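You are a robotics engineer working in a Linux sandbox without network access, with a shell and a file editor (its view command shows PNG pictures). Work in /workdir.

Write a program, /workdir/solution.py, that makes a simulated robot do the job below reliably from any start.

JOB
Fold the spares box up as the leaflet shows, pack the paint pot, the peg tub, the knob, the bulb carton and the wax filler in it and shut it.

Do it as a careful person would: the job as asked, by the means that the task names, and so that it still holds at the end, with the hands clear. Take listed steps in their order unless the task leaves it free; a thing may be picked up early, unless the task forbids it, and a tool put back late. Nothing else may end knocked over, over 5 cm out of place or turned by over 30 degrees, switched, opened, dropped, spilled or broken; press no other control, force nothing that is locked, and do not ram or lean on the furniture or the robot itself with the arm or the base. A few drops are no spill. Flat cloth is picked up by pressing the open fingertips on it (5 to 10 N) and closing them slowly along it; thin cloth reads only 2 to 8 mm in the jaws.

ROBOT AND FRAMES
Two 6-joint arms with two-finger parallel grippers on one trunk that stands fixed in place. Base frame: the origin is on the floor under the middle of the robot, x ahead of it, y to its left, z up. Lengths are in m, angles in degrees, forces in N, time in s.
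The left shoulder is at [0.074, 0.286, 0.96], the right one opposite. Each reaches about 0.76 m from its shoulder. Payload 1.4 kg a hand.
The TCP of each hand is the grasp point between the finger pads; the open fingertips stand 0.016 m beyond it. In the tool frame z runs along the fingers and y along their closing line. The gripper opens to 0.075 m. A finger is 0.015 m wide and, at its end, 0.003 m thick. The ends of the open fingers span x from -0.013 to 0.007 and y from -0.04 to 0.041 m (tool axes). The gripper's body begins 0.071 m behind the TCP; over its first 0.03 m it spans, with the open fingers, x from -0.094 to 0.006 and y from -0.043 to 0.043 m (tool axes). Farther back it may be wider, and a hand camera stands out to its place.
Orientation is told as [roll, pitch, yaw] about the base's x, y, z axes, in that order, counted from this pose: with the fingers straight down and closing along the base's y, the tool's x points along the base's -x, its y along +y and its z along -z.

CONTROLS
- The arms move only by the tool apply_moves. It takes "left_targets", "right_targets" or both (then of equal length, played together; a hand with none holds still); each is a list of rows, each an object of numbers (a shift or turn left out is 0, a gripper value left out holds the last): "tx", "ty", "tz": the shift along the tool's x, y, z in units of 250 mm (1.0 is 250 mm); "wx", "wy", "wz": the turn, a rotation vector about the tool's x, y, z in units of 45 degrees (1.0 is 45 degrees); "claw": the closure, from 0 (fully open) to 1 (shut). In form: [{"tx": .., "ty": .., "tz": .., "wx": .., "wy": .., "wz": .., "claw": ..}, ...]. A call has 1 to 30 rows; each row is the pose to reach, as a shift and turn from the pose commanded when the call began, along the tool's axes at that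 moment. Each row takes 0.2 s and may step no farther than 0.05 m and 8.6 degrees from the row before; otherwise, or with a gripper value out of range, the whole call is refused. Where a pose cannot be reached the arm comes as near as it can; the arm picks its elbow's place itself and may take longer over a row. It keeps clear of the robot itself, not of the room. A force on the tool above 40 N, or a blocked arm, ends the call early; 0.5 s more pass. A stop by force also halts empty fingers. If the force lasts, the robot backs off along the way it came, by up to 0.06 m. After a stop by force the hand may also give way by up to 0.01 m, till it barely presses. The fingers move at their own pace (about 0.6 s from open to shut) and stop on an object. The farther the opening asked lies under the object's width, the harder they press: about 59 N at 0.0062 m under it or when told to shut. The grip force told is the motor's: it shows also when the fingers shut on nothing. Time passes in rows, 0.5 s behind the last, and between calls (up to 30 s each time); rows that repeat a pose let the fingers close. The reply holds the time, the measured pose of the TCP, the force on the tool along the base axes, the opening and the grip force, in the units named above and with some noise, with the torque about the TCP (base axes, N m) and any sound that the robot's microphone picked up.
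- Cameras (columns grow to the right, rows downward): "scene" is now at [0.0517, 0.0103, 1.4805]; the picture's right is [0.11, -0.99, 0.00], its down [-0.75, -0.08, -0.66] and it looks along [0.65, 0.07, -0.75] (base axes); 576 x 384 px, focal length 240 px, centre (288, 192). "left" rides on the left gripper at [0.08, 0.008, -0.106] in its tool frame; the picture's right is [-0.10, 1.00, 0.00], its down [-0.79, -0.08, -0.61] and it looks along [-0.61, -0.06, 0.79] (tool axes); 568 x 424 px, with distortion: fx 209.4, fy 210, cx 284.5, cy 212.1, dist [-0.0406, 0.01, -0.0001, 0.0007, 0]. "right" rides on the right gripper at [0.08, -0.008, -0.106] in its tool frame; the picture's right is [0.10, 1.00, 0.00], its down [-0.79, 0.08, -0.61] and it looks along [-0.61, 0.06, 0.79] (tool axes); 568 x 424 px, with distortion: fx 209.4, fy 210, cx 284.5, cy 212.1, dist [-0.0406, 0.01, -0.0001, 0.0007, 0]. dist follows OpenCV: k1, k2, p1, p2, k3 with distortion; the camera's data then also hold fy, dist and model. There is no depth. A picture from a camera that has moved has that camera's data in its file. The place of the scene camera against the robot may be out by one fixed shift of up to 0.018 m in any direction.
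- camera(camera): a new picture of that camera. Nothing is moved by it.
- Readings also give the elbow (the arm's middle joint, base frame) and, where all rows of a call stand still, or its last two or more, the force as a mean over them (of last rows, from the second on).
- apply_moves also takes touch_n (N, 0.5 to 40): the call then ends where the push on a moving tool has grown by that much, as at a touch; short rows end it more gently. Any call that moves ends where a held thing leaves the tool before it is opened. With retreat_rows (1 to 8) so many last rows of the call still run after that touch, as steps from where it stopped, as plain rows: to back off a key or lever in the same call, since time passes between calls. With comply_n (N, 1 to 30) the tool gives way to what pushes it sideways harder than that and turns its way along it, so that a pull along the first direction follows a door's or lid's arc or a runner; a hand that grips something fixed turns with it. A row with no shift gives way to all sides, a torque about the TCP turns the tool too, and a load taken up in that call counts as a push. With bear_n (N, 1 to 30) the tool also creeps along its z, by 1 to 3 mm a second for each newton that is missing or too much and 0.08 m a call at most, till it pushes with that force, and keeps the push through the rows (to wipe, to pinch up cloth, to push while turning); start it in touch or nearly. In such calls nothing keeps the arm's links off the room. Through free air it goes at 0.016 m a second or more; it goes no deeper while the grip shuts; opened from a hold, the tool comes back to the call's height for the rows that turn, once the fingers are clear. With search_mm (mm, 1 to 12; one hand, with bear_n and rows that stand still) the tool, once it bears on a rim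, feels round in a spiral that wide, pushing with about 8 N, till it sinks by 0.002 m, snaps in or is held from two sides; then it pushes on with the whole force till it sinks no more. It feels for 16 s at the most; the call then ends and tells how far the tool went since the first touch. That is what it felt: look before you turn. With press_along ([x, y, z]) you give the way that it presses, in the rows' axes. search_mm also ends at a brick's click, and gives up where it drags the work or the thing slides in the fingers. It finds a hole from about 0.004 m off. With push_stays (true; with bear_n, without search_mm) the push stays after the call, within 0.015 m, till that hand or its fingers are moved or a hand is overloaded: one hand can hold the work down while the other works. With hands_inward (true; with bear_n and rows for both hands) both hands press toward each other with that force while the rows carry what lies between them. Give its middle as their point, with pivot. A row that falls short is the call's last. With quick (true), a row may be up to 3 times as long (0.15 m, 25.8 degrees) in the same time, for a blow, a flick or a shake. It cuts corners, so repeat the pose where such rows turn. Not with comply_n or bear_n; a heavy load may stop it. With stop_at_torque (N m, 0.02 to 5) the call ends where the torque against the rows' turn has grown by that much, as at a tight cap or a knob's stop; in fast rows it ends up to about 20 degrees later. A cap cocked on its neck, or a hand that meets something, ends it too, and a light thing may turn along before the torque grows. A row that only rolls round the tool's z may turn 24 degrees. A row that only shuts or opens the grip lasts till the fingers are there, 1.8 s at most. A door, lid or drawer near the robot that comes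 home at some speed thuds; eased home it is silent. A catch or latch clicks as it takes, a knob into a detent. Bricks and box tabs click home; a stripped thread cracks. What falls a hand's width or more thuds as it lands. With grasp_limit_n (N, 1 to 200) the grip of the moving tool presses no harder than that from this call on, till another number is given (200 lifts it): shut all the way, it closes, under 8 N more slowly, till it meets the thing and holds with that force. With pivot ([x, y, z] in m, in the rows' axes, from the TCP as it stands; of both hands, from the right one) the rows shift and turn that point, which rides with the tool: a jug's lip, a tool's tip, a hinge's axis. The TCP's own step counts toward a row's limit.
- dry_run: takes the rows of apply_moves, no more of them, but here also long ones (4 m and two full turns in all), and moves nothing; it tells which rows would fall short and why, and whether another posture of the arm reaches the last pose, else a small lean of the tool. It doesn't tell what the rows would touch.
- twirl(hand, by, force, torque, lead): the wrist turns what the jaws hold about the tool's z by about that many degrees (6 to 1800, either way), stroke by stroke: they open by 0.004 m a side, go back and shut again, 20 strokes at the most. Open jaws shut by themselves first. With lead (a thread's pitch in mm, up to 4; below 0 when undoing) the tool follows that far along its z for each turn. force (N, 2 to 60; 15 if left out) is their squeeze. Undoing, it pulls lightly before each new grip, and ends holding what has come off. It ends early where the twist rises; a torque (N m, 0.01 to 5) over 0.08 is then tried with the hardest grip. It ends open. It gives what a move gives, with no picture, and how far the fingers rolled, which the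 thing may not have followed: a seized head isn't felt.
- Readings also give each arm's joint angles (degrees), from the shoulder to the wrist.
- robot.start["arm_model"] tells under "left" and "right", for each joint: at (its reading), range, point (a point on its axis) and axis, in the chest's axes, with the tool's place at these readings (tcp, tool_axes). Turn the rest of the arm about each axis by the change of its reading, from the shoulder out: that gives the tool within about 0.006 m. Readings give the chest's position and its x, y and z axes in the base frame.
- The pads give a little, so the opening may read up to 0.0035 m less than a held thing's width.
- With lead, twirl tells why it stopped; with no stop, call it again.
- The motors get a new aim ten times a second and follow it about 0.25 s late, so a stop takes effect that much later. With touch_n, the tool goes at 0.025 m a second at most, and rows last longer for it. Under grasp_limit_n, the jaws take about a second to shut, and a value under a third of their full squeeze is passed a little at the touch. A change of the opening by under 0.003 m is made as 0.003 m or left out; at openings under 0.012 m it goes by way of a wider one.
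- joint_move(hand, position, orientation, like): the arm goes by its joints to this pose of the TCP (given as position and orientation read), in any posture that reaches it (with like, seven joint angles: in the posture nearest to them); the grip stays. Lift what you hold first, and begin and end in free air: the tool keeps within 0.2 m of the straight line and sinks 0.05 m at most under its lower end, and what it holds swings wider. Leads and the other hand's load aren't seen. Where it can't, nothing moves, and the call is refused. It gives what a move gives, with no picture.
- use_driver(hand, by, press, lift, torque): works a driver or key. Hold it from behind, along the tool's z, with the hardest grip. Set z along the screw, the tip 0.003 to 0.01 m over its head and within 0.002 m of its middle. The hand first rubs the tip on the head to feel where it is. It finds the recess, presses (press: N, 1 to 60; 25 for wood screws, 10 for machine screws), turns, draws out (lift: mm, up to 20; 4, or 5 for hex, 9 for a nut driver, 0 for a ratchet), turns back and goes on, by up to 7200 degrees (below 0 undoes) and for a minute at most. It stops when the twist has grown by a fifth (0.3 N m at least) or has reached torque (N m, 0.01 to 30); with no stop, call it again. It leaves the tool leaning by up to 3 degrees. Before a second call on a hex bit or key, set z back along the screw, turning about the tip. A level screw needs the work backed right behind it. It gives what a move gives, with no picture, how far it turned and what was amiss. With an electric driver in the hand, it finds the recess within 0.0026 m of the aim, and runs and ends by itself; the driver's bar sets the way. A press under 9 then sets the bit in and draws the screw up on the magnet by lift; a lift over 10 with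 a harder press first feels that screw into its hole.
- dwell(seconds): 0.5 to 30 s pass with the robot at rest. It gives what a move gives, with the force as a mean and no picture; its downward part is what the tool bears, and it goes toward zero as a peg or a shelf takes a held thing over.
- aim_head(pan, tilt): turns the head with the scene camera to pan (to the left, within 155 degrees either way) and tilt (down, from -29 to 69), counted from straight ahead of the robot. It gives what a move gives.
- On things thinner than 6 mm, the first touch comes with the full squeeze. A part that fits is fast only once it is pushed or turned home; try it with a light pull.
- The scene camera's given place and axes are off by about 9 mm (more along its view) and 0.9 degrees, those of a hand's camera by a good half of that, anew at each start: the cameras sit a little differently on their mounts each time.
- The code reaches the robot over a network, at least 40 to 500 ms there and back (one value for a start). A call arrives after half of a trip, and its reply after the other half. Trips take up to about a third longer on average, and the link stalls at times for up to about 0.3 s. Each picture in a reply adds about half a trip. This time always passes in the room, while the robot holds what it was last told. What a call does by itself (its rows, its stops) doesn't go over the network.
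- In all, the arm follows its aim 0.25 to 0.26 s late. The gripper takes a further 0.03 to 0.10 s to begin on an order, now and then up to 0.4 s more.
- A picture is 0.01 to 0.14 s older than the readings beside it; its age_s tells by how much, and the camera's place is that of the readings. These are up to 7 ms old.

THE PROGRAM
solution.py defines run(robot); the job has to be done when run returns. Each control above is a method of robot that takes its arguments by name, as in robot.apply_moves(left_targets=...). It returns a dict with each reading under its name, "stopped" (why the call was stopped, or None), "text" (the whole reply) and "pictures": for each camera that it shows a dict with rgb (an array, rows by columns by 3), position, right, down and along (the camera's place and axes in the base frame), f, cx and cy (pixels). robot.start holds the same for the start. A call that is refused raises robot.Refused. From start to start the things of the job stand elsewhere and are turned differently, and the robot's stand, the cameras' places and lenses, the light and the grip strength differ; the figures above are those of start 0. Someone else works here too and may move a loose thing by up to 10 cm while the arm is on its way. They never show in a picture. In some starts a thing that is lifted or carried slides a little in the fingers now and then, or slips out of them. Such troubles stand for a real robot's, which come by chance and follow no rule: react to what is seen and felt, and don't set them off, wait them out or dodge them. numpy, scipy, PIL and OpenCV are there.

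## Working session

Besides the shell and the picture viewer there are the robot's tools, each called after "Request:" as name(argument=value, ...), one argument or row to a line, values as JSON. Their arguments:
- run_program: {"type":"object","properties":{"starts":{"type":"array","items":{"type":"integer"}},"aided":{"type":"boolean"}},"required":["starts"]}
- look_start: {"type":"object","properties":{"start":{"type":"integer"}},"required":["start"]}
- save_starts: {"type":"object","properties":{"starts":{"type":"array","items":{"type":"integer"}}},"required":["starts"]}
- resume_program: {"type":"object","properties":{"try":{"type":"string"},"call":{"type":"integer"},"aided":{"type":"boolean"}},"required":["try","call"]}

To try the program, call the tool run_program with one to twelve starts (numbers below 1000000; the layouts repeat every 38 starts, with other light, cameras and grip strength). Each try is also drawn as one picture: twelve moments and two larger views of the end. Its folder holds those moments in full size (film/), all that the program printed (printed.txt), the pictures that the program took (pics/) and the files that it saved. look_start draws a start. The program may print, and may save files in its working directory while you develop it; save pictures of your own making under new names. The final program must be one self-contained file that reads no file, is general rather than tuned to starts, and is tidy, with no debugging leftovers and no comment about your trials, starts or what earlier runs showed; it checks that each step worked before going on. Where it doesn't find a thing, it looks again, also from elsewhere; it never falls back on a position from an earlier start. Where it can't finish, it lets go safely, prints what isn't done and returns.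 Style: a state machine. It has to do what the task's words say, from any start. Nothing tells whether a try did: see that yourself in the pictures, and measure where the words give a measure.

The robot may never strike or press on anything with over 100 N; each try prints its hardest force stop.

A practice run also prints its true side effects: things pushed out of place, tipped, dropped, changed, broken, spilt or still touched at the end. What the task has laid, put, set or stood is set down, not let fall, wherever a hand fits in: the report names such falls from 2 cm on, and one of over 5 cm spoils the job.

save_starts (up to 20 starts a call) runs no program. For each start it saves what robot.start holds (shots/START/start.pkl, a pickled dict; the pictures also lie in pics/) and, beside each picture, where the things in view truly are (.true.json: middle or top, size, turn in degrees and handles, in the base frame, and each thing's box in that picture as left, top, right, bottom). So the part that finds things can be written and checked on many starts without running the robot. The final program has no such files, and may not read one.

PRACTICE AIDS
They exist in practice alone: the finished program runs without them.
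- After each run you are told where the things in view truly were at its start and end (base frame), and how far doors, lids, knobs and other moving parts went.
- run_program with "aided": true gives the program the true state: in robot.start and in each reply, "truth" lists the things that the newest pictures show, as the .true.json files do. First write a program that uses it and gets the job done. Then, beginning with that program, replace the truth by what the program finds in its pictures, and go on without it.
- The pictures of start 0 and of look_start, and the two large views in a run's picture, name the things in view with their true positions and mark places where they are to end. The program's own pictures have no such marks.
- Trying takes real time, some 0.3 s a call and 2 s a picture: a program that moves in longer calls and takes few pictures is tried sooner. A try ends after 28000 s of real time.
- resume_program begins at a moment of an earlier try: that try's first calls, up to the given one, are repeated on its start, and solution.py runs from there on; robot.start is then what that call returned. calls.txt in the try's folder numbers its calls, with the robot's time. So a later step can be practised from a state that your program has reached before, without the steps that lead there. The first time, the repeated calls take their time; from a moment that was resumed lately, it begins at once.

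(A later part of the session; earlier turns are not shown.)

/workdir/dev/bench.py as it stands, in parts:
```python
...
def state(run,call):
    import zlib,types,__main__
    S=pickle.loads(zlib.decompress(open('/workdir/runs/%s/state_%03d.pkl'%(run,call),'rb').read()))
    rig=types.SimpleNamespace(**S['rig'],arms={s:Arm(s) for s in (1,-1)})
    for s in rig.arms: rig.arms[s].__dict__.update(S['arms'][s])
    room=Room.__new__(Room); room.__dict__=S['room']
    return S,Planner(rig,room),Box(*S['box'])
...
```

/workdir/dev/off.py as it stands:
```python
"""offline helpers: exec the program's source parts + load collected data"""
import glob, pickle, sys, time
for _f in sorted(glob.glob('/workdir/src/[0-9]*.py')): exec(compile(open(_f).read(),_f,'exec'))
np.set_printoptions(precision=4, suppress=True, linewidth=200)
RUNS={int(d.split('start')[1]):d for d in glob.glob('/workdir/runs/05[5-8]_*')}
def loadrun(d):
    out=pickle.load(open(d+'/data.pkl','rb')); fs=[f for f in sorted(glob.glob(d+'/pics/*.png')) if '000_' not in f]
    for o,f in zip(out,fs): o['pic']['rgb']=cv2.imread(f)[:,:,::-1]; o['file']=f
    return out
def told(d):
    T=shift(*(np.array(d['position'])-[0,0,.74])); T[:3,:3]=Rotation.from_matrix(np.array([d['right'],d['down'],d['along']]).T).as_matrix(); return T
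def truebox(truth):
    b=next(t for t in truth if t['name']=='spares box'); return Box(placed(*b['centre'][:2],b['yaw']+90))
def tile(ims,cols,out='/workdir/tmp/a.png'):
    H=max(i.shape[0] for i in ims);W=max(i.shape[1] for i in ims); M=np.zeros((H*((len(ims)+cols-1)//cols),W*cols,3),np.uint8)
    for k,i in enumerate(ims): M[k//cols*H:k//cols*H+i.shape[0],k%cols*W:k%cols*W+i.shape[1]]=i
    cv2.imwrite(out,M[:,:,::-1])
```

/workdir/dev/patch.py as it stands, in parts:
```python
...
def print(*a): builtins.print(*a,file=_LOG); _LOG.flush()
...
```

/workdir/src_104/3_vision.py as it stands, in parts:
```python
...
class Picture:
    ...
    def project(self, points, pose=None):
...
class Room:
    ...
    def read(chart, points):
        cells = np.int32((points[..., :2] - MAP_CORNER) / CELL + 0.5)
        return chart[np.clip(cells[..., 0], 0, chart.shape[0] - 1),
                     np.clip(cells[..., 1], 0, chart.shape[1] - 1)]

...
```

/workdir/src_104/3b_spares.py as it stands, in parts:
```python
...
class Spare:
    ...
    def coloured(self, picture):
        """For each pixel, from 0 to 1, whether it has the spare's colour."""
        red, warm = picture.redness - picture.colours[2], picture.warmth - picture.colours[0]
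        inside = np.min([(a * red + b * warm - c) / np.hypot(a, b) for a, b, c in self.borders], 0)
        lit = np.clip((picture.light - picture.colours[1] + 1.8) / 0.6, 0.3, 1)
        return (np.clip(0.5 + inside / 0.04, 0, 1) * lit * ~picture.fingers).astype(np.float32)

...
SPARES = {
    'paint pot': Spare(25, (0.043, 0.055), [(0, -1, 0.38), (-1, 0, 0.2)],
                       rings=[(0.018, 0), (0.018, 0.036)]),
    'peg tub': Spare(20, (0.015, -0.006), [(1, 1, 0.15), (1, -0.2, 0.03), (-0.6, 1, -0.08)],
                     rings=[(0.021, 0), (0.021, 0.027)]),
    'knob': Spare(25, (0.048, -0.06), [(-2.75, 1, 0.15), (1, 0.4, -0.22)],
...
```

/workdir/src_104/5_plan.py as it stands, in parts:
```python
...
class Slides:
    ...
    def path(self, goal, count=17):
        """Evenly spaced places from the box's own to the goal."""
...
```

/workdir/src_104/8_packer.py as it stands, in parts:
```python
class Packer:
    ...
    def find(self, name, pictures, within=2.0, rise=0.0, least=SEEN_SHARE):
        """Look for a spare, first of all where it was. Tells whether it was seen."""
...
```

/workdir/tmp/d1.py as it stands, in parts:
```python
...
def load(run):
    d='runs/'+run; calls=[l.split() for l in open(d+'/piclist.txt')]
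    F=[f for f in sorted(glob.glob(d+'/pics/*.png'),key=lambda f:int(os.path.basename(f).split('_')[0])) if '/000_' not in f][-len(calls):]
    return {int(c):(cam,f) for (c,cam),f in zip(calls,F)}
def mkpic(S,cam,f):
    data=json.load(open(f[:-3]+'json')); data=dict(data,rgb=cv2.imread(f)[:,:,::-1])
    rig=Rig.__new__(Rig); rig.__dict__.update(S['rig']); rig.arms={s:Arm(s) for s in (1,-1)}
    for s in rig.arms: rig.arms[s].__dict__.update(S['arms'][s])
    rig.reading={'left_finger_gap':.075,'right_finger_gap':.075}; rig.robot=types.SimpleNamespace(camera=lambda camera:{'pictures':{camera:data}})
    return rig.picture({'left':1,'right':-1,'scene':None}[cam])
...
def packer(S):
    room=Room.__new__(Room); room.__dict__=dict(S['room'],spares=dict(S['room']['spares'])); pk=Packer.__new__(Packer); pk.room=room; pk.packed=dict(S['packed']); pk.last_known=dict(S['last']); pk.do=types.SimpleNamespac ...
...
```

```bash
cd /workdir; cat src/3_vision.py
```

```text
# ---------------------------------------------------------------------------------------------
# Seeing the box
# ---------------------------------------------------------------------------------------------

CARD_WARMTH = 0.1  # log(green / blue) of card above that of the table
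EDGE_WIDTH = 3  # pixels on each side of an edge that are compared


def sample(image, pixels):
    pixels = pixels.astype(np.float32).reshape(len(pixels), -1, 2)
    return cv2.remap(image, pixels, None, cv2.INTER_LINEAR, borderMode=cv2.BORDER_REPLICATE)


class Picture:
    """One picture, with its camera's pose in the work frame."""

    def __init__(self, data, pose, joints=None):
        self.pose, self.joints = pose, joints
        self.focal = np.array([data['f'], data.get('fy', data['f'])])
        self.centre = np.array([data['cx'], data['cy']])
        self.distortion = data.get('dist', [0.0] * 5)
        self.rgb = cv2.GaussianBlur(data['rgb'].astype(np.float32), (0, 0), 0.7)
        red, green, blue = np.moveaxis(np.log(self.rgb + 4), -1, 0)
        self.warmth, self.redness, self.light = green - blue, red - green, (red + green + blue) / 3
        self.colours = self.cardness = self.hidden = None
        self.fingers = np.zeros(self.light.shape, bool)

    def project(self, points, pose=None):
        local = carry(inv(self.pose if pose is None else pose), points)
        x, y = np.moveaxis(local[..., :2] / np.maximum(local[..., 2:], 1e-3), -1, 0)
        k1, k2, p1, p2, k3 = self.distortion
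        r = np.minimum(x * x + y * y, 4)
        scale = 1 + r * (k1 + r * (k2 + r * k3))
        bent = np.stack([x * scale + 2 * p1 * x * y + p2 * (r + 2 * x * x),
                         y * scale + p1 * (r + 2 * y * y) + 2 * p2 * x * y], -1)
        return self.centre + self.focal * bent

    def shows(self, pixels, border=4):
        return ((pixels > border) & (pixels < np.array(self.light.shape[::-1]) - border)).all(-1)

    def silhouette(self, points):
        """The pixels that a convex body covers."""
        corners = cv2.convexHull(np.int32(np.clip(self.project(points), -2000, 2000)))
        return cv2.fillConvexPoly(np.zeros(self.light.shape, np.uint8), corners, 1) > 0

    def sum_over(self, row_sums, points):
        """The sum of an image over a convex body's silhouette, from the sums along its rows."""
        corners = cv2.convexHull(self.project(points).astype(np.float32))[:, 0]
        sides = np.roll(corners, -1, 0) - corners
        along = corners[:, None] + sides[:, None] * (np.arange(8)[:, None] + 0.5) / 8 - [0.5, 0]
        return sample(row_sums, along).mean(1) @ sides[:, 1]

    def card_colours(self, blank):
        """The warmth, brightness and redness of the card, taken from the flat blank."""
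        middle = grid(span(-0.12, 0.26, 0.01), span(-0.08, 0.08, 0.01), [0])
        pixels = self.project(carry(blank.pose, middle))
        pixels = pixels[self.shows(pixels)]
        images = self.warmth, self.light, self.redness
        values = np.array([sample(image, pixels) for image in images])
        return np.median(values[:, values[1] > np.percentile(values[1], 80) - 0.3], 1)

    def set_colours(self, colours):
        """Tell card from table, and mask what is neither. All things look warmer in the shade."""
        self.colours = colours
        shade = np.maximum(colours[1] - self.light, 0)
        cardness = (self.warmth - colours[0]) / CARD_WARMTH + 1 - shade
        self.cardness = np.clip(cardness, 0, 1).astype(np.float32)
        self.hidden = cv2.dilate(np.float32(cv2.blur(cardness, (3, 3)) < -0.95), np.ones((5, 5)))
        return self

    def expected_edges(self, box, pose):
        """The edges of the box that should show: card against table, or lit against shaded.
        Inner corners are left out, as shadows lie along them."""
        points, outward, normals = box.edges()
        eye = pose[:3, 3]
        distance = norm(points - eye, axis=1)
        sight = (points - eye) / distance[:, None]
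        tangents = np.cross(outward, normals)
        across = unit(np.cross(sight, tangents))
        across *= np.sign(dot(across, outward) + 1e-9)[:, None]
        corners = points + normals * np.sign(dot(across, normals))[:, None] * CARD / 2
        step = (CARD + 1.5 * distance / self.focal[0])[:, None]
        behind = box.first_hit(eye, corners + across * step)[0]
        faces, outline = box.frames()[behind], behind < 0
        lit = (np.sign(dot(faces[:, :3, 2], sight)) * faces[:, 2, 2]
               - np.sign(dot(normals, sight)) * normals[:, 2])
        apart = abs(dot(corners - faces[:, :3, 3], faces[:, :3, 2]) - CARD / 2)
        over_beam = points + (eye - points) * np.clip(BEAM_TOP / eye[2], 0, 1)
        visible = (((1 - box.first_hit(eye, points)[1]) * distance < 0.006)
                   & (np.minimum(points[:, 0], over_beam[:, 0]) > BEAM_FRONT + 0.025)
                   & self.shows(self.project(points, pose)) & (sight @ pose[:3, 2] > 0.3))
        keep = visible & (outline | (abs(lit) > 0.35) & (apart > 0.006))
        return (np.where(outline[:, None], corners, points)[keep], tangents[keep], across[keep],
                np.where(outline, 0, np.sign(lit))[keep], BLANK.edge_panels[keep])

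    def match(self, box, pose, reach):
        """Look for the expected edges within so many metres of where they should be."""
        points, tangents, across, shading, panels = self.expected_edges(box, pose)
        if not len(points):
            return None
        pixels = self.project(points, pose)
        slopes = np.stack([self.project(points + 1e-4 * axis, pose) - pixels
                           for axis in (X, Y, Z)], -1) / 1e-4
        normals = unit(np.einsum('nij,nj->ni', slopes, tangents))[:, ::-1] * [1, -1]
        normals *= np.sign(np.einsum('ni,nij,nj->n', normals, slopes, across))[:, None]
        slopes = np.einsum('ni,nij->nj', normals, slopes)
        window = np.clip(reach * norm(slopes, axis=1), 1.5, 30)
        half = int(window.max()) + 2
        steps = np.arange(-half - EDGE_WIDTH, half + EDGE_WIDTH + 1)
        lines = pixels[:, None] + normals[:, None] * steps[:, None]
        values = np.where(shading[:, None] == 0, sample(self.cardness, lines),
                          shading[:, None] * sample(self.light, lines) / 0.3).astype(np.float32)
        kernel = np.r_[[1.0] * EDGE_WIDTH, 0, [-1.0] * EDGE_WIDTH][None] / EDGE_WIDTH
        inner = slice(EDGE_WIDTH, -EDGE_WIDTH)
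        hidden = cv2.filter2D(sample(self.hidden, lines), -1, abs(kernel))[:, inner] > 0.01
        response = cv2.filter2D(values, -1, kernel)[:, inner]
        before, peak, after = response[:, :-2], response[:, 1:-1], response[:, 2:]
        found = np.where((peak >= before) & (peak >= after) & ~hidden[:, 1:-1],
                         np.clip(peak, 0, 1), 0)
        offsets = (np.arange(1 - half, half)
                   + 0.5 * (before - after) / np.minimum(before - 2 * peak + after, -1e-6))
        worth = found * np.exp(-0.5 * (np.clip(offsets, -99, 99) / window[:, None]) ** 2)
        best = np.arange(len(points)), worth.argmax(1)
        return dict(points=points, panels=panels, slopes=slopes, window=window,
                    offsets=offsets[best], found=(found[best] > 0.45) & (worth[best] > 0.05),
                    worth=worth[best], open=~hidden[:, half], outline=shading == 0)


def edge_jacobians(box, eye, match):
    """How the matched edges move in the picture with the box's place, creases and camera."""
    points, slopes = match['points'], match['slopes']
    frames = box.frames()
    axes = np.einsum('pij,pj->pi', frames[:, :3, :3], BLANK.axes)
    pivots = carry(frames, BLANK.pivots[:, None])[:, 0]
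    turns = dot(np.cross(axes, points[:, None] - pivots), slopes[:, None])
    of_box = np.c_[slopes[:, :2], np.radians(turns) * BLANK.carried_by[match['panels']]]
    return of_box, -np.c_[slopes, np.cross(points - eye, slopes)]


def nudged(pose, vector):
    """A camera's pose after a small shift and a small turn about its own place."""
    return shift(*pose[:3, 3]) @ pose_from(vector) @ shift(*-pose[:3, 3]) @ pose


def fit_box(box, pictures, box_slack, camera_slacks, reaches):
    """Fit the box's place and creases, and each camera's pose, to the edges in the pictures.

    The slacks say how far each may be off: x, y, yaw and the creases; each camera's shift and turn.
    Returns the box, the cameras' poses and the information that the edges gave on all of these.
    """
    size = len(box_slack)
    prior = np.diag(np.r_[box_slack, np.repeat(camera_slacks, 3)] ** -2.0)
    change, information = np.zeros(len(prior)), np.zeros_like(prior)

    def state():
        angles = {name: box.angles[name] + by for name, by in zip(BLANK.names[1:], change[3:])}
        poses = [nudged(picture.pose, by)
                 for picture, by in zip(pictures, change[size:].reshape(-1, 6))]
        return Box(placed(*place_of(box.pose) + change[:3]), angles), poses

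    for reach in reaches:
        now, poses = state()
        rows, offsets, spreads = [np.zeros((0, len(prior)))], [[]], [[]]
        for k, (picture, pose) in enumerate(zip(pictures, poses)):
            match = picture.match(now, pose, reach)
            if match is None:
                continue
            row = np.zeros((len(match['points']), len(prior)))
            camera = slice(size + 6 * k, size + 6 * k + 6)
            row[:, :size], row[:, camera] = edge_jacobians(now, pose[:3, 3], match)
            found = match['found']
            rows.append(row[found])
            offsets.append(match['offsets'][found])
            spreads.append(np.maximum(match['window'] / 4, 1 - 0.3 * match['outline'])[found])
        rows, offsets, spreads = map(np.concatenate, (rows, offsets, spreads))
        step = np.zeros(len(prior))
        for _ in range(6):
            weights = 0.5 / (spreads ** 2 + (offsets - rows @ step) ** 2)
            information = rows.T @ (rows * weights[:, None])
            pull = rows.T @ (weights * offsets) - prior @ change
            step = np.linalg.solve(information + prior, pull)
        change += step
    return *state(), information


def agreement(box, pictures, poses, reach=0.002):
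    """For each panel, how many of its edge points are borne out, and how many should be."""
    tally = np.zeros((2, len(BLANK.names)))
    for picture, pose in zip(pictures, poses):
        match = picture.match(box, pose, reach)
        if match is not None:
            seen = match['open']
            tally += [np.bincount(match['panels'][seen], counts[seen], len(BLANK.names))
                      for counts in (np.minimum(match['worth'] / 0.7, 1), np.ones(len(seen)))]
    return tally


OWN_CAMERA, OTHER_CAMERA = (0.0007, 0.002), (0.003, 0.006)  # slack of a camera's shift and turn
CHAINS = [('back wall', 'lid'), ('front wall', 'wall top', 'inner wall')] + [
    (name,) for name in BLANK.names if name.startswith(('left', 'right', 'lid '))]


class Sighting:
    """The box as it suits some pictures best, starting from a guess that is not far off."""

    def __init__(self, guess, pictures, camera_slacks=(OTHER_CAMERA,) * 3, doubt=1.0):
        self.pictures = pictures
        creases = [1e-3 if guess.is_locked(name) else 8 if guess.angles[name] > 3 else 2
                   for name in BLANK.names[1:]]
        reaches = [reach for reach in (0.03, 0.02, 0.012, 0.007) if reach < 0.035 * doubt]
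        slack = np.r_[np.array([0.02, 0.02, 6]) * doubt, np.array(creases) * np.sqrt(doubt)]
        self.box, self.poses, _ = fit_box(guess, pictures, slack, camera_slacks,
                                          reaches + [0.004, 0.003])
        self.found, self.expected = agreement(self.box, pictures, self.poses)
        self.share = self.found.sum() / max(self.expected.sum(), 1)
        self.merit = self.found.sum() - 0.45 * self.expected.sum()

    def belies(self, chain):
        """Whether one of these panels is not seen where it should be."""
        panels = [BLANK.names.index(name) for name in chain]
        return (self.found < 0.62 * self.expected - 2)[panels].any()

    def rescanned(self, chain):
        """The best sighting over all the angles that a chain of creases may have."""
        def merit(box):
            found, expected = agreement(box, self.pictures, self.poses, 0.006 * len(chain)).sum(1)
            return found - 0.45 * expected

        scans = [span(0, 110 if len(chain) == 1 else 92, 3 + 5 * len(chain))] * len(chain)
        guesses = [self.box.changed(dict(zip(chain, angles))) for angles in grid(*scans)]
        guesses.sort(key=merit)
        best = max((Sighting(guess, self.pictures) for guess in guesses[-1 - len(chain):]),
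                   key=lambda sighting: sighting.merit)
        return best if best.merit > self.merit + 5 else self


# ---------------------------------------------------------------------------------------------
# The table and what stands on it
# ---------------------------------------------------------------------------------------------

CELL = 0.005
MAP_CORNER = np.array([0.0, -0.7])
MAP_POINTS = np.stack(np.meshgrid(np.arange(0, 1.0, CELL), np.arange(-0.7, 0.8, CELL), [0.0],
                                  indexing='ij'), -1)[:, :, 0]
WORK_AREA = (abs(MAP_POINTS[..., 0] - 0.45) < 0.25) & (abs(MAP_POINTS[..., 1]) < 0.42)
BOARD_HEIGHT, TALL_HEIGHT = 0.012, 0.27
VIEW_STARTS = 0.22  # nearer than this, the beam hides the table from the scene camera


def from_above(picture, image, height=0.0):
    """An image of this picture as a map of the plane at that height."""
    return sample(image, picture.project(MAP_POINTS + height * Z))


def distance_to(mask):
    """A map of the distance to a region; inside of it, less than zero."""
    outside, inside = (cv2.distanceTransform(np.uint8(part), cv2.DIST_L2, 5)
                       for part in (~mask, mask))
    return np.where(mask, 0.5 - inside, outside - 0.5) * CELL


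def opened(mask, size):
    disc = cv2.getStructuringElement(cv2.MORPH_ELLIPSE, (size, size))
    return cv2.morphologyEx(mask.astype(np.uint8), cv2.MORPH_OPEN, disc) > 0


def largest_part(mask):
    count, labels, stats, _ = cv2.connectedComponentsWithStats(mask.astype(np.uint8))
    return labels == 1 + stats[1:, 4].argmax() if count > 1 else mask


def hull_of(mask):
    filled = np.zeros(mask.shape, np.uint8)
    if mask.any():
        cv2.fillConvexPoly(filled, cv2.convexHull(cv2.findNonZero(mask.astype(np.uint8))), 1)
    return filled > 0


def search_box(picture, box, ignore, yaws):
    """Where on the table the outline of the box, folded as it is, suits the scene picture best."""
    card = from_above(picture, picture.cardness) * ~ignore
    eye, middle, size = picture.pose[:3, 3], box.pose[:2, 3], 80
    found = []
    for yaw in yaws:
        shape = np.zeros((2 * size + 1, 2 * size + 1), np.uint8)
        for frame, corners in zip(box.changed(pose=placed(*middle, yaw)).frames(), BLANK.corners):
            corners = carry(frame, corners)
            on_table = eye[:2] + (corners - eye)[:, :2] * eye[2] / (eye[2] - corners[:, 2:])
            cv2.fillPoly(shape, [np.int32((on_table - middle)[:, ::-1] / CELL + size + 0.5)], 1)
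        shape = shape.astype(np.float32)
        scores = cv2.filter2D(card, -1, 1.1 * shape - cv2.GaussianBlur(shape, (0, 0), 3))
        best = np.where(WORK_AREA, scores, -np.inf).argmax()
        found.append((scores.flat[best], *MAP_POINTS.reshape(-1, 3)[best, :2], yaw))
    return box.changed(pose=placed(*max(found)[1:]))


def find_box(guess, pictures, doubtful=None):
    """The box in a scene picture and others, even if it was moved or a fold is not as expected."""
    sighting = Sighting(guess, pictures)
    if sighting.share < 0.75:
        scene, yaw = pictures[0], place_of(guess.pose)[2]
        far = norm(MAP_POINTS - guess.pose[:3, 3], axis=-1) > 0.45
        moved = search_box(scene, guess, far, span(yaw - 60, yaw + 60, 4))
        sighting = max(sighting, Sighting(moved, pictures), key=lambda sighting: sighting.merit)
    for chain in CHAINS:
        if not guess.is_locked(chain[0]) and (doubtful in chain or sighting.belies(chain)):
            sighting = sighting.rescanned(chain)
    return sighting


def search_blank(picture):
    """The flat blank in a first scene picture, whose colours are set on the way."""
    warmth, redness, light = (from_above(picture, image)
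                              for image in (picture.warmth, picture.redness, picture.light))
    bright = WORK_AREA & (light > np.percentile(light[WORK_AREA], 75) - 0.2)
    card = bright & (warmth > np.percentile(warmth[bright], 70))
    picture.set_colours([np.median(image[card]) for image in (warmth, light, redness)])
    board = (redness > picture.colours[2] + 0.04) | (light < picture.colours[1] - 0.3)
    blank = search_box(picture, Box(placed(0.4, 0.0, 0.0)), board, range(-180, 180, 4))
    picture.set_colours(picture.card_colours(blank))
    return blank


def table_looks(picture, box):
    """Maps of what a scene picture shows: bare table, white, brown, and the box."""
    warmth, redness, light = (from_above(picture, image)
                              for image in (picture.warmth, picture.redness, picture.light))
    cardness = (warmth - picture.colours[0]) / CARD_WARMTH + 1
    light, redness = light - picture.colours[1], redness - picture.colours[2]
    in_view = picture.shows(picture.project(MAP_POINTS)) & (MAP_POINTS[..., 0] > VIEW_STARTS)
    on_box = box.first_hit(picture.pose[:3, 3], MAP_POINTS.reshape(-1, 3))[0] >= 0
    return (in_view & (abs(cardness) < 0.55) & (light > -0.55),
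            in_view & (cardness < -0.6) & (light > -0.15),
            in_view & (cardness > 0.3) & (redness > 0.04),
            in_view & (distance_to(on_box.reshape(light.shape)) < 0.014))


def parts_with(mask, marks):
    """The connected parts of a mask that hold many marks, the one with the most first."""
    count, labels = cv2.connectedComponents(mask.astype(np.uint8))
    marked = np.bincount(labels.ravel(), (marks & mask).ravel(), count)
    return [labels == k for k in np.argsort(-marked) if marked[k] > 200]


class Room:
    """Maps of the table top, the board and the things that stand tall on the table."""

    def __init__(self, picture, blank):
        wood, _, _, card = table_looks(picture, blank)
        free = largest_part(opened(wood | card, 5))
        top = hull_of(opened(free & wood, 5) | in_box(blank, MAP_POINTS))
        first_row = int(VIEW_STARTS / CELL) + 2
        top[:first_row] = top[first_row]
        self.on_table = -distance_to(top)
        self.board, self.tall = np.zeros((2,) + top.shape, bool)
        self.spares = {}  # the poses of those that are not in the box
        self.update(picture, blank)

    def update(self, picture, box):
        """Map the things on the table anew. What the box hides is taken to be as it was."""
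        wood, white, brown, hidden = table_looks(picture, box)
        white = np.where(hidden, self.tall, white & (self.on_table > -0.15))
        brown = np.where(hidden, self.board, brown) & (self.on_table > 0)
        bare = largest_part(opened(np.where(hidden, ~self.board & ~self.tall, wood), 5))
        things = (self.on_table > 0) & ~bare & (MAP_POINTS[..., 0] > VIEW_STARTS)
        boards = parts_with(opened(things, 5), brown)
        self.board = hull_of(boards[0]) if boards else self.board
        self.to_board = distance_to(self.board)
        parts = parts_with(opened((things | white) & (self.to_board > 0.03), 7), white)
        self.tall = np.any([hull_of(part) for part in parts], 0) if parts else self.tall
        self.to_tall = distance_to(self.tall)

    @staticmethod
    def read(chart, points):
        cells = np.int32((points[..., :2] - MAP_CORNER) / CELL + 0.5)
        return chart[np.clip(cells[..., 0], 0, chart.shape[0] - 1),
                     np.clip(cells[..., 1], 0, chart.shape[1] - 1)]

    def from_tall(self, middles, radii):
        """How far balls (..., balls, 3) are from what stands tall."""
        apart = np.maximum(self.read(self.to_tall, middles), middles[..., 2] - TALL_HEIGHT)
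        return (apart - radii).min(-1)

    def clearance(self, middles, radii):
        """The same, and from the board and the spares."""
        board = np.maximum(self.read(self.to_board, middles), middles[..., 2] - BOARD_HEIGHT)
        apart = np.minimum((board - radii).min(-1), self.from_tall(middles, radii))
        for name, pose in self.spares.items():
            apart = np.minimum(apart, SPARES[name].clearance(pose, middles, radii))
        return apart
```

```bash
cd /workdir; cat src/7_performer.py; grep -n "def in_box" -A8 src/*; tail -30 runs/104_start183/piclist.txt | tr '\n' ' '; cat tmp/d1.py
```

```text
# ---------------------------------------------------------------------------------------------
# Carrying the steps out
# ---------------------------------------------------------------------------------------------

class Performer:
    """Carries steps out with the rig, and keeps track of the box."""

    def __init__(self, rig, planner, box):
        self.rig, self.planner, self.box = rig, planner, box

    def angle(self, name):
        return self.box.angles[name]

    def expect(self, angles):
        self.box = self.box.changed(angles)

    def move(self, side, poses, gap=None, step=0.02):
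        self.rig.move(side, self.box.pose @ np.array(poses), gap, step)

    def travel(self, side, pose, gap=None, load=NO_LOAD):
        """Take a hand through free air to a pose in the work frame."""
        rig, goal = self.rig, self.rig.arms[side].nearest_joints(pose)
        route = self.planner.route(side, rig.joints(side), goal, rig.joints(-side), self.box, load)
        rig.swing(side, route, gap)

    def reach(self, side, pose, gap):
        self.travel(side, self.box.pose @ pose, gap)

    def leave(self, side):
        if norm(vector_from(inv(self.rig.pose(side)) @ parked_pose(side))) > 0.06:
            self.travel(side, parked_pose(side), FULL_GAP)

    def higher_first(self):
        return sorted(SIDE_NAME, key=lambda side: -self.rig.pose(side)[2, 3])

    def withdraw(self):
        """Ease off, let go, draw back and park. A hand that is stopped tries again later."""
        rig = self.rig
        for side in SIDE_NAME:
            with contextlib.suppress(Setback):
                rig.move(side, [rig.pose(side)])
        for side in SIDE_NAME:
            if rig.grips(side):
                with contextlib.suppress(Setback):
                    rig.jaws(side, rig.gap(side) + 0.022)
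        for back, aside in ((0.04, 0), (0, 0), (0, 0.04)):
            for side in self.higher_first():
                clear = shift(y=aside * side) @ backed(rig.pose(side), back)
                if rig.pose(side)[2, 3] < (0.15 if back else 0.06):
                    with contextlib.suppress(Setback):
                        rig.move(side, [clear, raised(clear, 0.06)], step=0.012)
        for side in self.higher_first() * 2:
            with contextlib.suppress(Setback):
                self.leave(side)

    def tip(self, side):
        return (inv(self.box.pose) @ self.rig.pose(side))[:3, 3]

    def arrived(self, side, pose, within):
        if norm(self.tip(side) - pose[:3, 3]) > within:
            raise Setback(f'the {SIDE_NAME[side]} hand has slipped off the card')

    def table_offset(self, side, pose):
        """Press lightly on the table, and tell how much higher than in this pose the hand stays."""
        self.press(side, raised(pose, -0.003), 2)
        return np.clip(self.tip(side)[2] - pose[2, 3], -0.002, 0.008)

    def wait(self, seconds):
        self.rig.wait(seconds)

    def jaws(self, side, gap, force=200):
        return self.rig.jaws(side, gap, force)

    def heard(self, sound):
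        """Whether there was such a sound since the hands last came clear."""
        return sound in self.rig.sounds

    def grip(self, side, reads):
        gap = self.rig.jaws(side, 0.0)
        if not reads[0] < gap < reads[1]:
            raise Setback(f'the jaws read {gap * 1000:.0f} mm where they should hold the card')

    def aims(self, side, poses, forces):
        """Where to aim a hand for it to push with these forces at these poses of the box frame."""
        forces = np.array(forces) @ self.box.pose[:3, :3].T
        return list(map(self.rig.arms[side].pushing, self.box.pose @ np.array(poses), forces))

    def push(self, side, poses, forces, step=0.01):
        self.rig.move(side, self.aims(side, poses, forces), step=step)

    def press(self, side, pose, force):
        self.push(side, [pose], [-force * Z], 0.005)

    def follower(self, side):
        """The box gives with the hand that holds or backs it. Returns a function to note this."""
        rest, held = self.box.pose, self.rig.pose(side)

        def follow():
            now = self.rig.pose(side)
            turned = np.degrees(vector_from(now @ inv(held))[5]) * self.rig.grips(side)
            self.box = self.box.changed(
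                pose=shift(*(now - held)[:2, 3]) @ turn(Z, turned, held[:3, 3]) @ rest)
        return follow

    def lever(self, side, path, stride, most):
        """Follow a path against a crease, with no more than so many newtons. The arms are soft:
        the hand is led on from where it has got to."""
        path = np.array(path)
        points = path[:, :3, 3]
        lengths = np.r_[0, np.cumsum(norm(np.diff(points, axis=0), axis=1))]
        tangents = unit(np.gradient(points, axis=0))
        follow, force, last = self.follower(-side), 0.0, -stride
        while True:
            follow()
            at = norm(points - self.tip(side), axis=1).argmin()
            if lengths[-1] - lengths[at] < (stride if force > most else stride / 4):
                return
            if force > most:
                raise Setback('the card does not give way')
            gain, last = (lengths[at] - last) / stride, max(last, lengths[at])
            force = max(0.0, force + np.interp(gain, (0.2, 0.9, 2), (1, 0, -1.5)))
            ahead = min(np.searchsorted(lengths, lengths[at] + stride), len(path) - 1)
            self.push(side, [path[ahead]], [force * tangents[(at + ahead) // 2]], 0.015)

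    def steer(self, side, path, most):
        """Bring the fingertips to each pose in turn, against springy card, by aiming beyond it:
        by so much at the most, or more towards the lid."""
        follow, lead = self.follower(-side), np.zeros(3)
        for pose in path:
            for _ in range(4):
                self.move(side, [shift(*lead) @ pose], step=0.008)
                follow()
                miss = pose[:3, 3] - self.tip(side)
                lead = np.clip(lead + 0.8 * miss, -most, [0.03, most, most])
                if norm(miss) < 0.002:
                    break

    def skim(self, side, path):
        """Move just over the table, where a rubbing fingertip would dig in and jam. The height is
        put right after each short step. Returns how much higher than the path the hand is aimed."""
        rise = 0.0
        for pose in path:
            self.move(side, [raised(pose, rise)])
            rise = np.clip(rise + 0.8 * (pose[2, 3] - self.tip(side)[2]), -0.004, 0.01)
        return rise

    def sink(self, side, pose):
        """Lower the hand against friction, no harder than it takes to get to the pose."""
        for force in range(0, 12, 2):
            self.press(side, pose, force)
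            if self.tip(side)[2] < pose[2, 3] + 0.001:
                break
        self.move(side, [pose])

    def pinch(self, side, gap):
        """Squeeze and ease off, over and over, till the jaws come this close. Tells if they did."""
        for _ in range(12):
            if self.jaws(side, 0.0) < gap and self.rig.grip_force(side) > 42:
                return True
            self.jaws(side, self.rig.gap(side) + 0.004)
        return False

    def look(self, side):
        """Find the box again as this hand sees it, just before the hand goes for it."""
        pictures = [self.rig.picture(side), self.rig.picture()]
        sighting = Sighting(self.box, pictures, (OWN_CAMERA, OTHER_CAMERA), 0.35)
        moved = distance_between(place_of(sighting.box.pose), place_of(self.box.pose))
        if moved > 0.03 or sighting.share < (0.4 if moved < 0.008 else 0.55):
            raise Setback('the box is not where it was')
        self.box = sighting.box

    def inspect(self, doubtful=None):
        """Find the box and how far its creases are folded, and park the hands. Returns pictures."""
        order = self.higher_first()
        for views in (watching_pose, facing_pose):
            pictures = []
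            for side in order:
                self.travel(side, views(side), FULL_GAP)
            for side in order:
                pictures.append(self.rig.picture(side))
                self.leave(side)
            pictures.insert(0, self.rig.picture())
            sighting = find_box(self.box, pictures, doubtful)
            if sighting.share > 0.62:
                self.box, self.rig.sounds = sighting.box, ''
                self.planner.room.update(pictures[0], self.box)
                return pictures
        raise Setback('the box is not to be seen')

    def slide(self, path):
        """Slide the box along a path of places, as far as the hands can without a new hold."""
        holds, reads, path = self.planner.slide_holds(self.box, path)
        for side, hold in holds.items():
            if reads:
                take(self, side, hold, 0.04, reads)
            else:
                self.reach(side, off_edge(side, hold, 0.05), FULL_GAP)
                self.look(side)
        path += (place_of(self.box.pose) - path[0]) * np.linspace(1, 0, len(path))[:, None]
        shifts = inv(self.box.pose) @ placed(*path.T)
        if reads:
            self.move(side, shifts @ hold, step=0.015)
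            self.box = self.box.changed(pose=placed(*path[-1]))
            let_go(self, side, hold)
        else:
            self.slide_blank(holds, shifts)

    def slide_blank(self, holds, shifts):
        """Carry the flat blank over the table between the pads of both hands, each aimed ahead by
        what it lags. A fingertip that digs in is aimed higher, and one that floats lower."""
        for side, hold in holds.items():
            meet_edge(self, side, hold, [0.5])
        levels = {side: self.tip(side)[2] for side in holds}
        leads = {side: np.zeros(3) for side in holds}
        for pose in self.box.pose @ np.array([*shifts, shifts[-1]]):
            self.box = self.box.changed(pose=pose)
            self.rig.move_together({
                side: self.aims(side, [shift(*leads[side]) @ hold], [[0, -4 * side, -1.5]])
                for side, hold in holds.items()}, step=0.012)
            misses = {side: hold[:3, 3] - self.tip(side) for side, hold in holds.items()}
            if misses[LEFT][1] - misses[RIGHT][1] > 0.015:  # a finger has ridden up on the card
                break
            sideways = (misses[LEFT][1] + misses[RIGHT][1]) / 2
            for side, lead in leads.items():
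                digs, floats = self.rig.upward_force(side) - 5, self.tip(side)[2] - levels[side]
                rise = min(0.001 * digs, 0.006) if digs > 0 else -np.clip(floats - 0.001, 0, 0.003)
                lead[:] = np.clip(lead + [0.5 * misses[side][0], 0.5 * sideways, rise], -0.03, 0.03)
        self.rig.move_together({
            side: self.box.pose @ [off_edge(side, hold, height) for height in (0.004, 0.06)]
            for side, hold in holds.items()}, step=0.01)


src/2_box.py:144:def in_box(box, points):
src/2_box.py-145-    return (abs(carry(inv(box.pose), points)[..., :2]) < [WALL_X, SIDE_Y]).all(-1)
src/2_box.py-146-
src/2_box.py-147-
763 scene 773 left 775 right 777 scene 779 right 781 right 795 left 797 right 799 scene 801 left 802 scene 811 left 813 right 815 scene 818 right 819 scene 822 left 823 scene 849 right 850 scene 867 right 868 scene 898 right 900 left 902 scene 904 left 905 scene 917 right 919 left 921 scene """close looks at spares in pack phases -> tmp/close.pkl"""
exec(open('dev/bench.py').read())
import json,zlib,types
def load(run):
    d='runs/'+run; calls=[l.split() for l in open(d+'/piclist.txt')]
    F=[f for f in sorted(glob.glob(d+'/pics/*.png'),key=lambda f:int(os.path.basename(f).split('_')[0])) if '/000_' not in f][-len(calls):]
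    return {int(c):(cam,f) for (c,cam),f in zip(calls,F)}
def mkpic(S,cam,f):
    data=json.load(open(f[:-3]+'json')); data=dict(data,rgb=cv2.imread(f)[:,:,::-1])
    rig=Rig.__new__(Rig); rig.__dict__.update(S['rig']); rig.arms={s:Arm(s) for s in (1,-1)}
    for s in rig.arms: rig.arms[s].__dict__.update(S['arms'][s])
    rig.reading={'left_finger_gap':.075,'right_finger_gap':.075}; rig.robot=types.SimpleNamespace(camera=lambda camera:{'pictures':{camera:data}})
    return rig.picture({'left':1,'right':-1,'scene':None}[cam])
def cases(pat):
    for d in sorted(glob.glob('runs/'+pat)):
        run=d[5:]; L=open(d+'/log.txt').read().split('\n'); P=load(run); k=int(run.split('start')[1])%38; seen=collections.Counter()
        T={t['name']:t for f in glob.glob('shots/%d/pics/*.true.json'%k) for t in (lambda j:j if isinstance(j,list) else j['things'])(json.load(open(f)))}
        for a,b in zip(L,L[1:]):
            m=re.match(r'== pack #(\d+)',a); n=next((n for n in SPARES if b.startswith('  '+n+' ')),None)
            if not(m and n): continue
            c=int(m[1]); seen[n]+=1
            if seen[n]>3: continue
            S=pickle.loads(zlib.decompress(open(d+'/state_%03d.pkl'%c,'rb').read())); ps=[P[q] for q in sorted(P) if q>c][:2]
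            if len(ps)<2 or ps[1][0]=='scene' or n not in T: continue
            true=placed(0,0,T[n]['yaw']); true[:3,3]=np.array(T[n]['centre'])-[0,0,.74+SPARES[n].height/2]; true=S['G']@true
            yield dict(run=run,call=c,name=n,S=S,ps=ps,true=true)
def packer(S):
    room=Room.__new__(Room); room.__dict__=dict(S['room'],spares=dict(S['room']['spares'])); pk=Packer.__new__(Packer); pk.room=room; pk.packed=dict(S['packed']); pk.last_known=dict(S['last']); pk.do=types.SimpleNamespace(box=Box(*S['box'])); return pk
if __name__=='__main__':
    rows=[]
    for c in itertools.chain(cases('089*'),cases('097*')):
        n=c['name']; sp=SPARES[n]; pk=packer(c['S']); pics_=[mkpic(c['S'],*p) for p in c['ps']]
        if n not in pk.room.spares or norm((pk.where(n)-c['true'])[:2,3])>.03: continue
        shares=[]; f=sp.fit
        def g(*a): r=f(*a); shares.append(r[1]); return r
        sp.fit=g; ok=pk.find(n,pics_[1:],.14); e1=(pk.where(n)-c['true'])[:3,3]*1e3; ok2=pk.find(n,pics_,.03 if ok else .012,.018,FAINT_SHARE); e2=(pk.where(n)-c['true'])[:3,3]*1e3; del sp.fit
        rows.append((n,c['run'],c['call'],shares,e1,e2))
    for n in SPARES:
        R=[r for r in rows if r[0]==n]; sh=np.array([r[3] for r in R]); e=np.array([r[5] for r in R])
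        print(n,len(R),'share min %.2f med %.2f'%(sh.min(),np.median(sh)),'err med %.1f max %.1f'%(np.median(norm(e[:,:2],axis=1)),norm(e[:,:2],axis=1).max()),'dz',np.percentile(e[:,2],[0,50,100]).round(0))
        for r in R:
            if min(r[3])<.55 or norm(r[5][:2])>6 or abs(r[5][2])>6: print('   ',r[1],r[2],np.round(r[3],2),np.int32(r[4]),np.int32(r[5]))
```

```bash
cd /workdir; dev/pic 104_start183 779-781,795-799 -c 3 -s 0.9; cat dev/bench.py | head -30
```

```text
"""offline looks: LOOKS(run glob, kind) -> list of dicts; pics(l) -> Pictures"""
exec(open('/workdir/dev/off.py').read())
import os
SHORT={'left side':'LS','right side':'RS','left front ear':'LFE','right front ear':'RFE','left back ear':'LBE','right back ear':'RBE','front wall':'FW','wall top':'WT','inner wall':'IW','back wall':'BW','lid':'LID','lid flap':'TK','left lid wing':'LW','right lid wing':'RW'}
def LOOKS(pat,kind=None):
    out=[]
    for d in sorted(glob.glob('/workdir/runs/'+pat)):
        if not os.path.exists(d+'/looks.pkl'): continue
        n=len(open(d+'/piclist.txt').readlines())
        F=[f for f in sorted(glob.glob(d+'/pics/*.png'),key=lambda f:int(os.path.basename(f).split('_')[0])) if '/000_' not in f][-n:]
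        last={}
        for l in pickle.load(open(d+'/looks.pkl','rb')):
            P,A,tilt=l['truth']; last=last|A
            if P is None or tilt>2 or kind and l['kind']!=kind: continue
            l['true']=Box(P,l['before'][1]|A); l['seen']=A; l['name']='%s#%d'%(d.split('/')[-1].replace('start','s'),l['pics'][-1]['call'])
            for p in l['pics']: p['file']=F[p['index']]
            out.append(l)
    return out
def pics(l):
    out=[]
    for p in l['pics']:
        q=Picture(dict(p,rgb=cv2.imread(p['file'])[:,:,::-1]),p['pose']); q.side=p['side']
        if p['side']:
            pose,gap,_=l['hands'][p['side']]
            for way in (1,-1): q.fingers|=q.silhouette(carry(pose,(FINGER_HULL+Y*gap/2)*[1,way,1]))
        out.append(q.set_colours(p['colours']))
    return out
def err(box,l):
    return (place_of(box.pose)-place_of(l['true'].pose))*[1e3,1e3,1],{k:box.angles[k]-v for k,v in l['seen'].items()}
def errs(box,l,lim=5):
```

View /workdir/tmp/a.png

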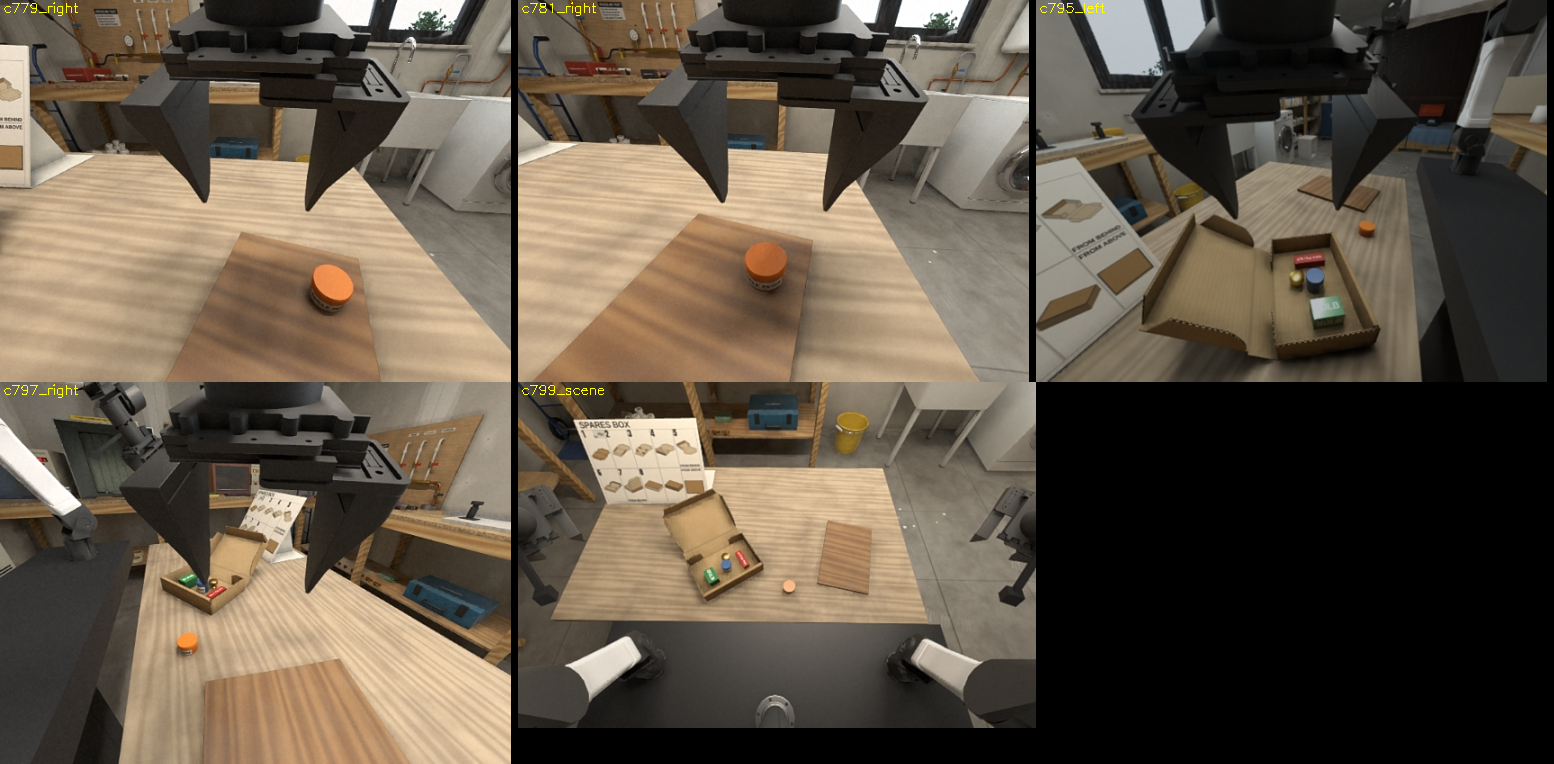

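```bash
cd /workdir; cat > tmp/e1.py <<'EOF'
src=open('tmp/d1.py').read().split("if __name__")[0]; exec(src)
def state(run,c): return pickle.loads(zlib.decompress(open('runs/%s/state_%03d.pkl'%(run,c),'rb').read()))
if __name__=='__main__':
    run='104_start183'; P=load(run)
    print(sorted(glob.glob('runs/'+run+'/state_7*')))
    S=state(run,799); print({k:np.round(v[:3,3],3) for k,v in S['packed'].items()}, S['room']['spares'].keys())
    S=state(run,792) if os.path.exists('runs/'+run+'/state_792.pkl') else None
    print({k:np.round(v[:3,3],3) for k,v in S['packed'].items()}, {k:np.round(v[:3,3],3) for k,v in S['room']['spares'].items()})
    pk=packer(S); ps=[mkpic(S,*P[c]) for c in (799,795,797)]
    sp=SPARES['peg tub']; f=sp.fit
    def g(*a): r=f(*a); print('  fit',np.round(a[1][:3,3],3),np.round(r[0][:3,3],3),r[1]); return r
    sp.fit=g
    for p in ps:
        print(pk.find('peg tub',[p],.14))
    ims=[np.uint8(np.dstack([sp.coloured(p)]*3)*255) for p in ps]
    cv2.imwrite('tmp/a.png',np.hstack([cv2.resize(i,(568,424)) for i in ims]))
    p=ps[0]; px=np.int32(p.project(np.array([[.301,-.04,.027]]))[0]); print(px,p.colours); print(np.round(p.rgb[px[1]-4:px[1]+5:2,px[0]-4:px[0]+5:2]))
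EOF
python3 tmp/e1.py
```

```text
['runs/104_start183/state_705.pkl', 'runs/104_start183/state_721.pkl', 'runs/104_start183/state_728.pkl', 'runs/104_start183/state_745.pkl', 'runs/104_start183/state_752.pkl', 'runs/104_start183/state_770.pkl', 'runs/104_start183/state_777.pkl', 'runs/104_start183/state_792.pkl', 'runs/104_start183/state_799.pkl']
{'paint pot': array([ 0.001, -0.006,  0.003]), 'peg tub': array([-0.064, -0.063,  0.003]), 'knob': array([ 0.033, -0.019,  0.003]), 'bulb carton': array([-0.01 ,  0.058,  0.003]), 'wax filler': array([-0.004, -0.065,  0.003])} dict_keys([])
{'paint pot': array([ 0.001, -0.006,  0.003]), 'knob': array([ 0.033, -0.02 ,  0.003]), 'bulb carton': array([-0.01 ,  0.057,  0.003]), 'wax filler': array([-0.002, -0.065,  0.003])} {'peg tub': array([ 0.3 , -0.04,  0.  ])}
  fit [0.36  0.075 0.003] [0.358 0.096 0.003] 0.50031614
True
  fit [0.35  0.095 0.003] [0.35  0.094 0.003] 0.52330387
True
  fit [0.36  0.085 0.003] [0.361 0.085 0.003] 0.8006045
True
[301 226] [0.3383 5.162  0.1926]
[[[239. 181. 133.]
  [249. 185. 134.]
  [250. 185. 133.]
  [248. 185. 135.]
  [238. 182. 136.]]

 [[250. 186. 135.]
  [251. 185. 134.]
  [250. 184. 134.]
  [250. 185. 135.]
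  [250. 187. 137.]]

 [[250. 186. 136.]
  [250. 185. 135.]
  [250. 185. 136.]
  [249. 185. 136.]
  [249. 187. 136.]]

 [[251. 190. 140.]
  [250. 187. 137.]
  [250. 187. 137.]
  [249. 186. 137.]
  [248. 188. 138.]]

 [[241. 186. 141.]
  [248. 190. 141.]
  [246. 189. 140.]
  [249. 191. 143.]
  [240. 185. 140.]]]
```

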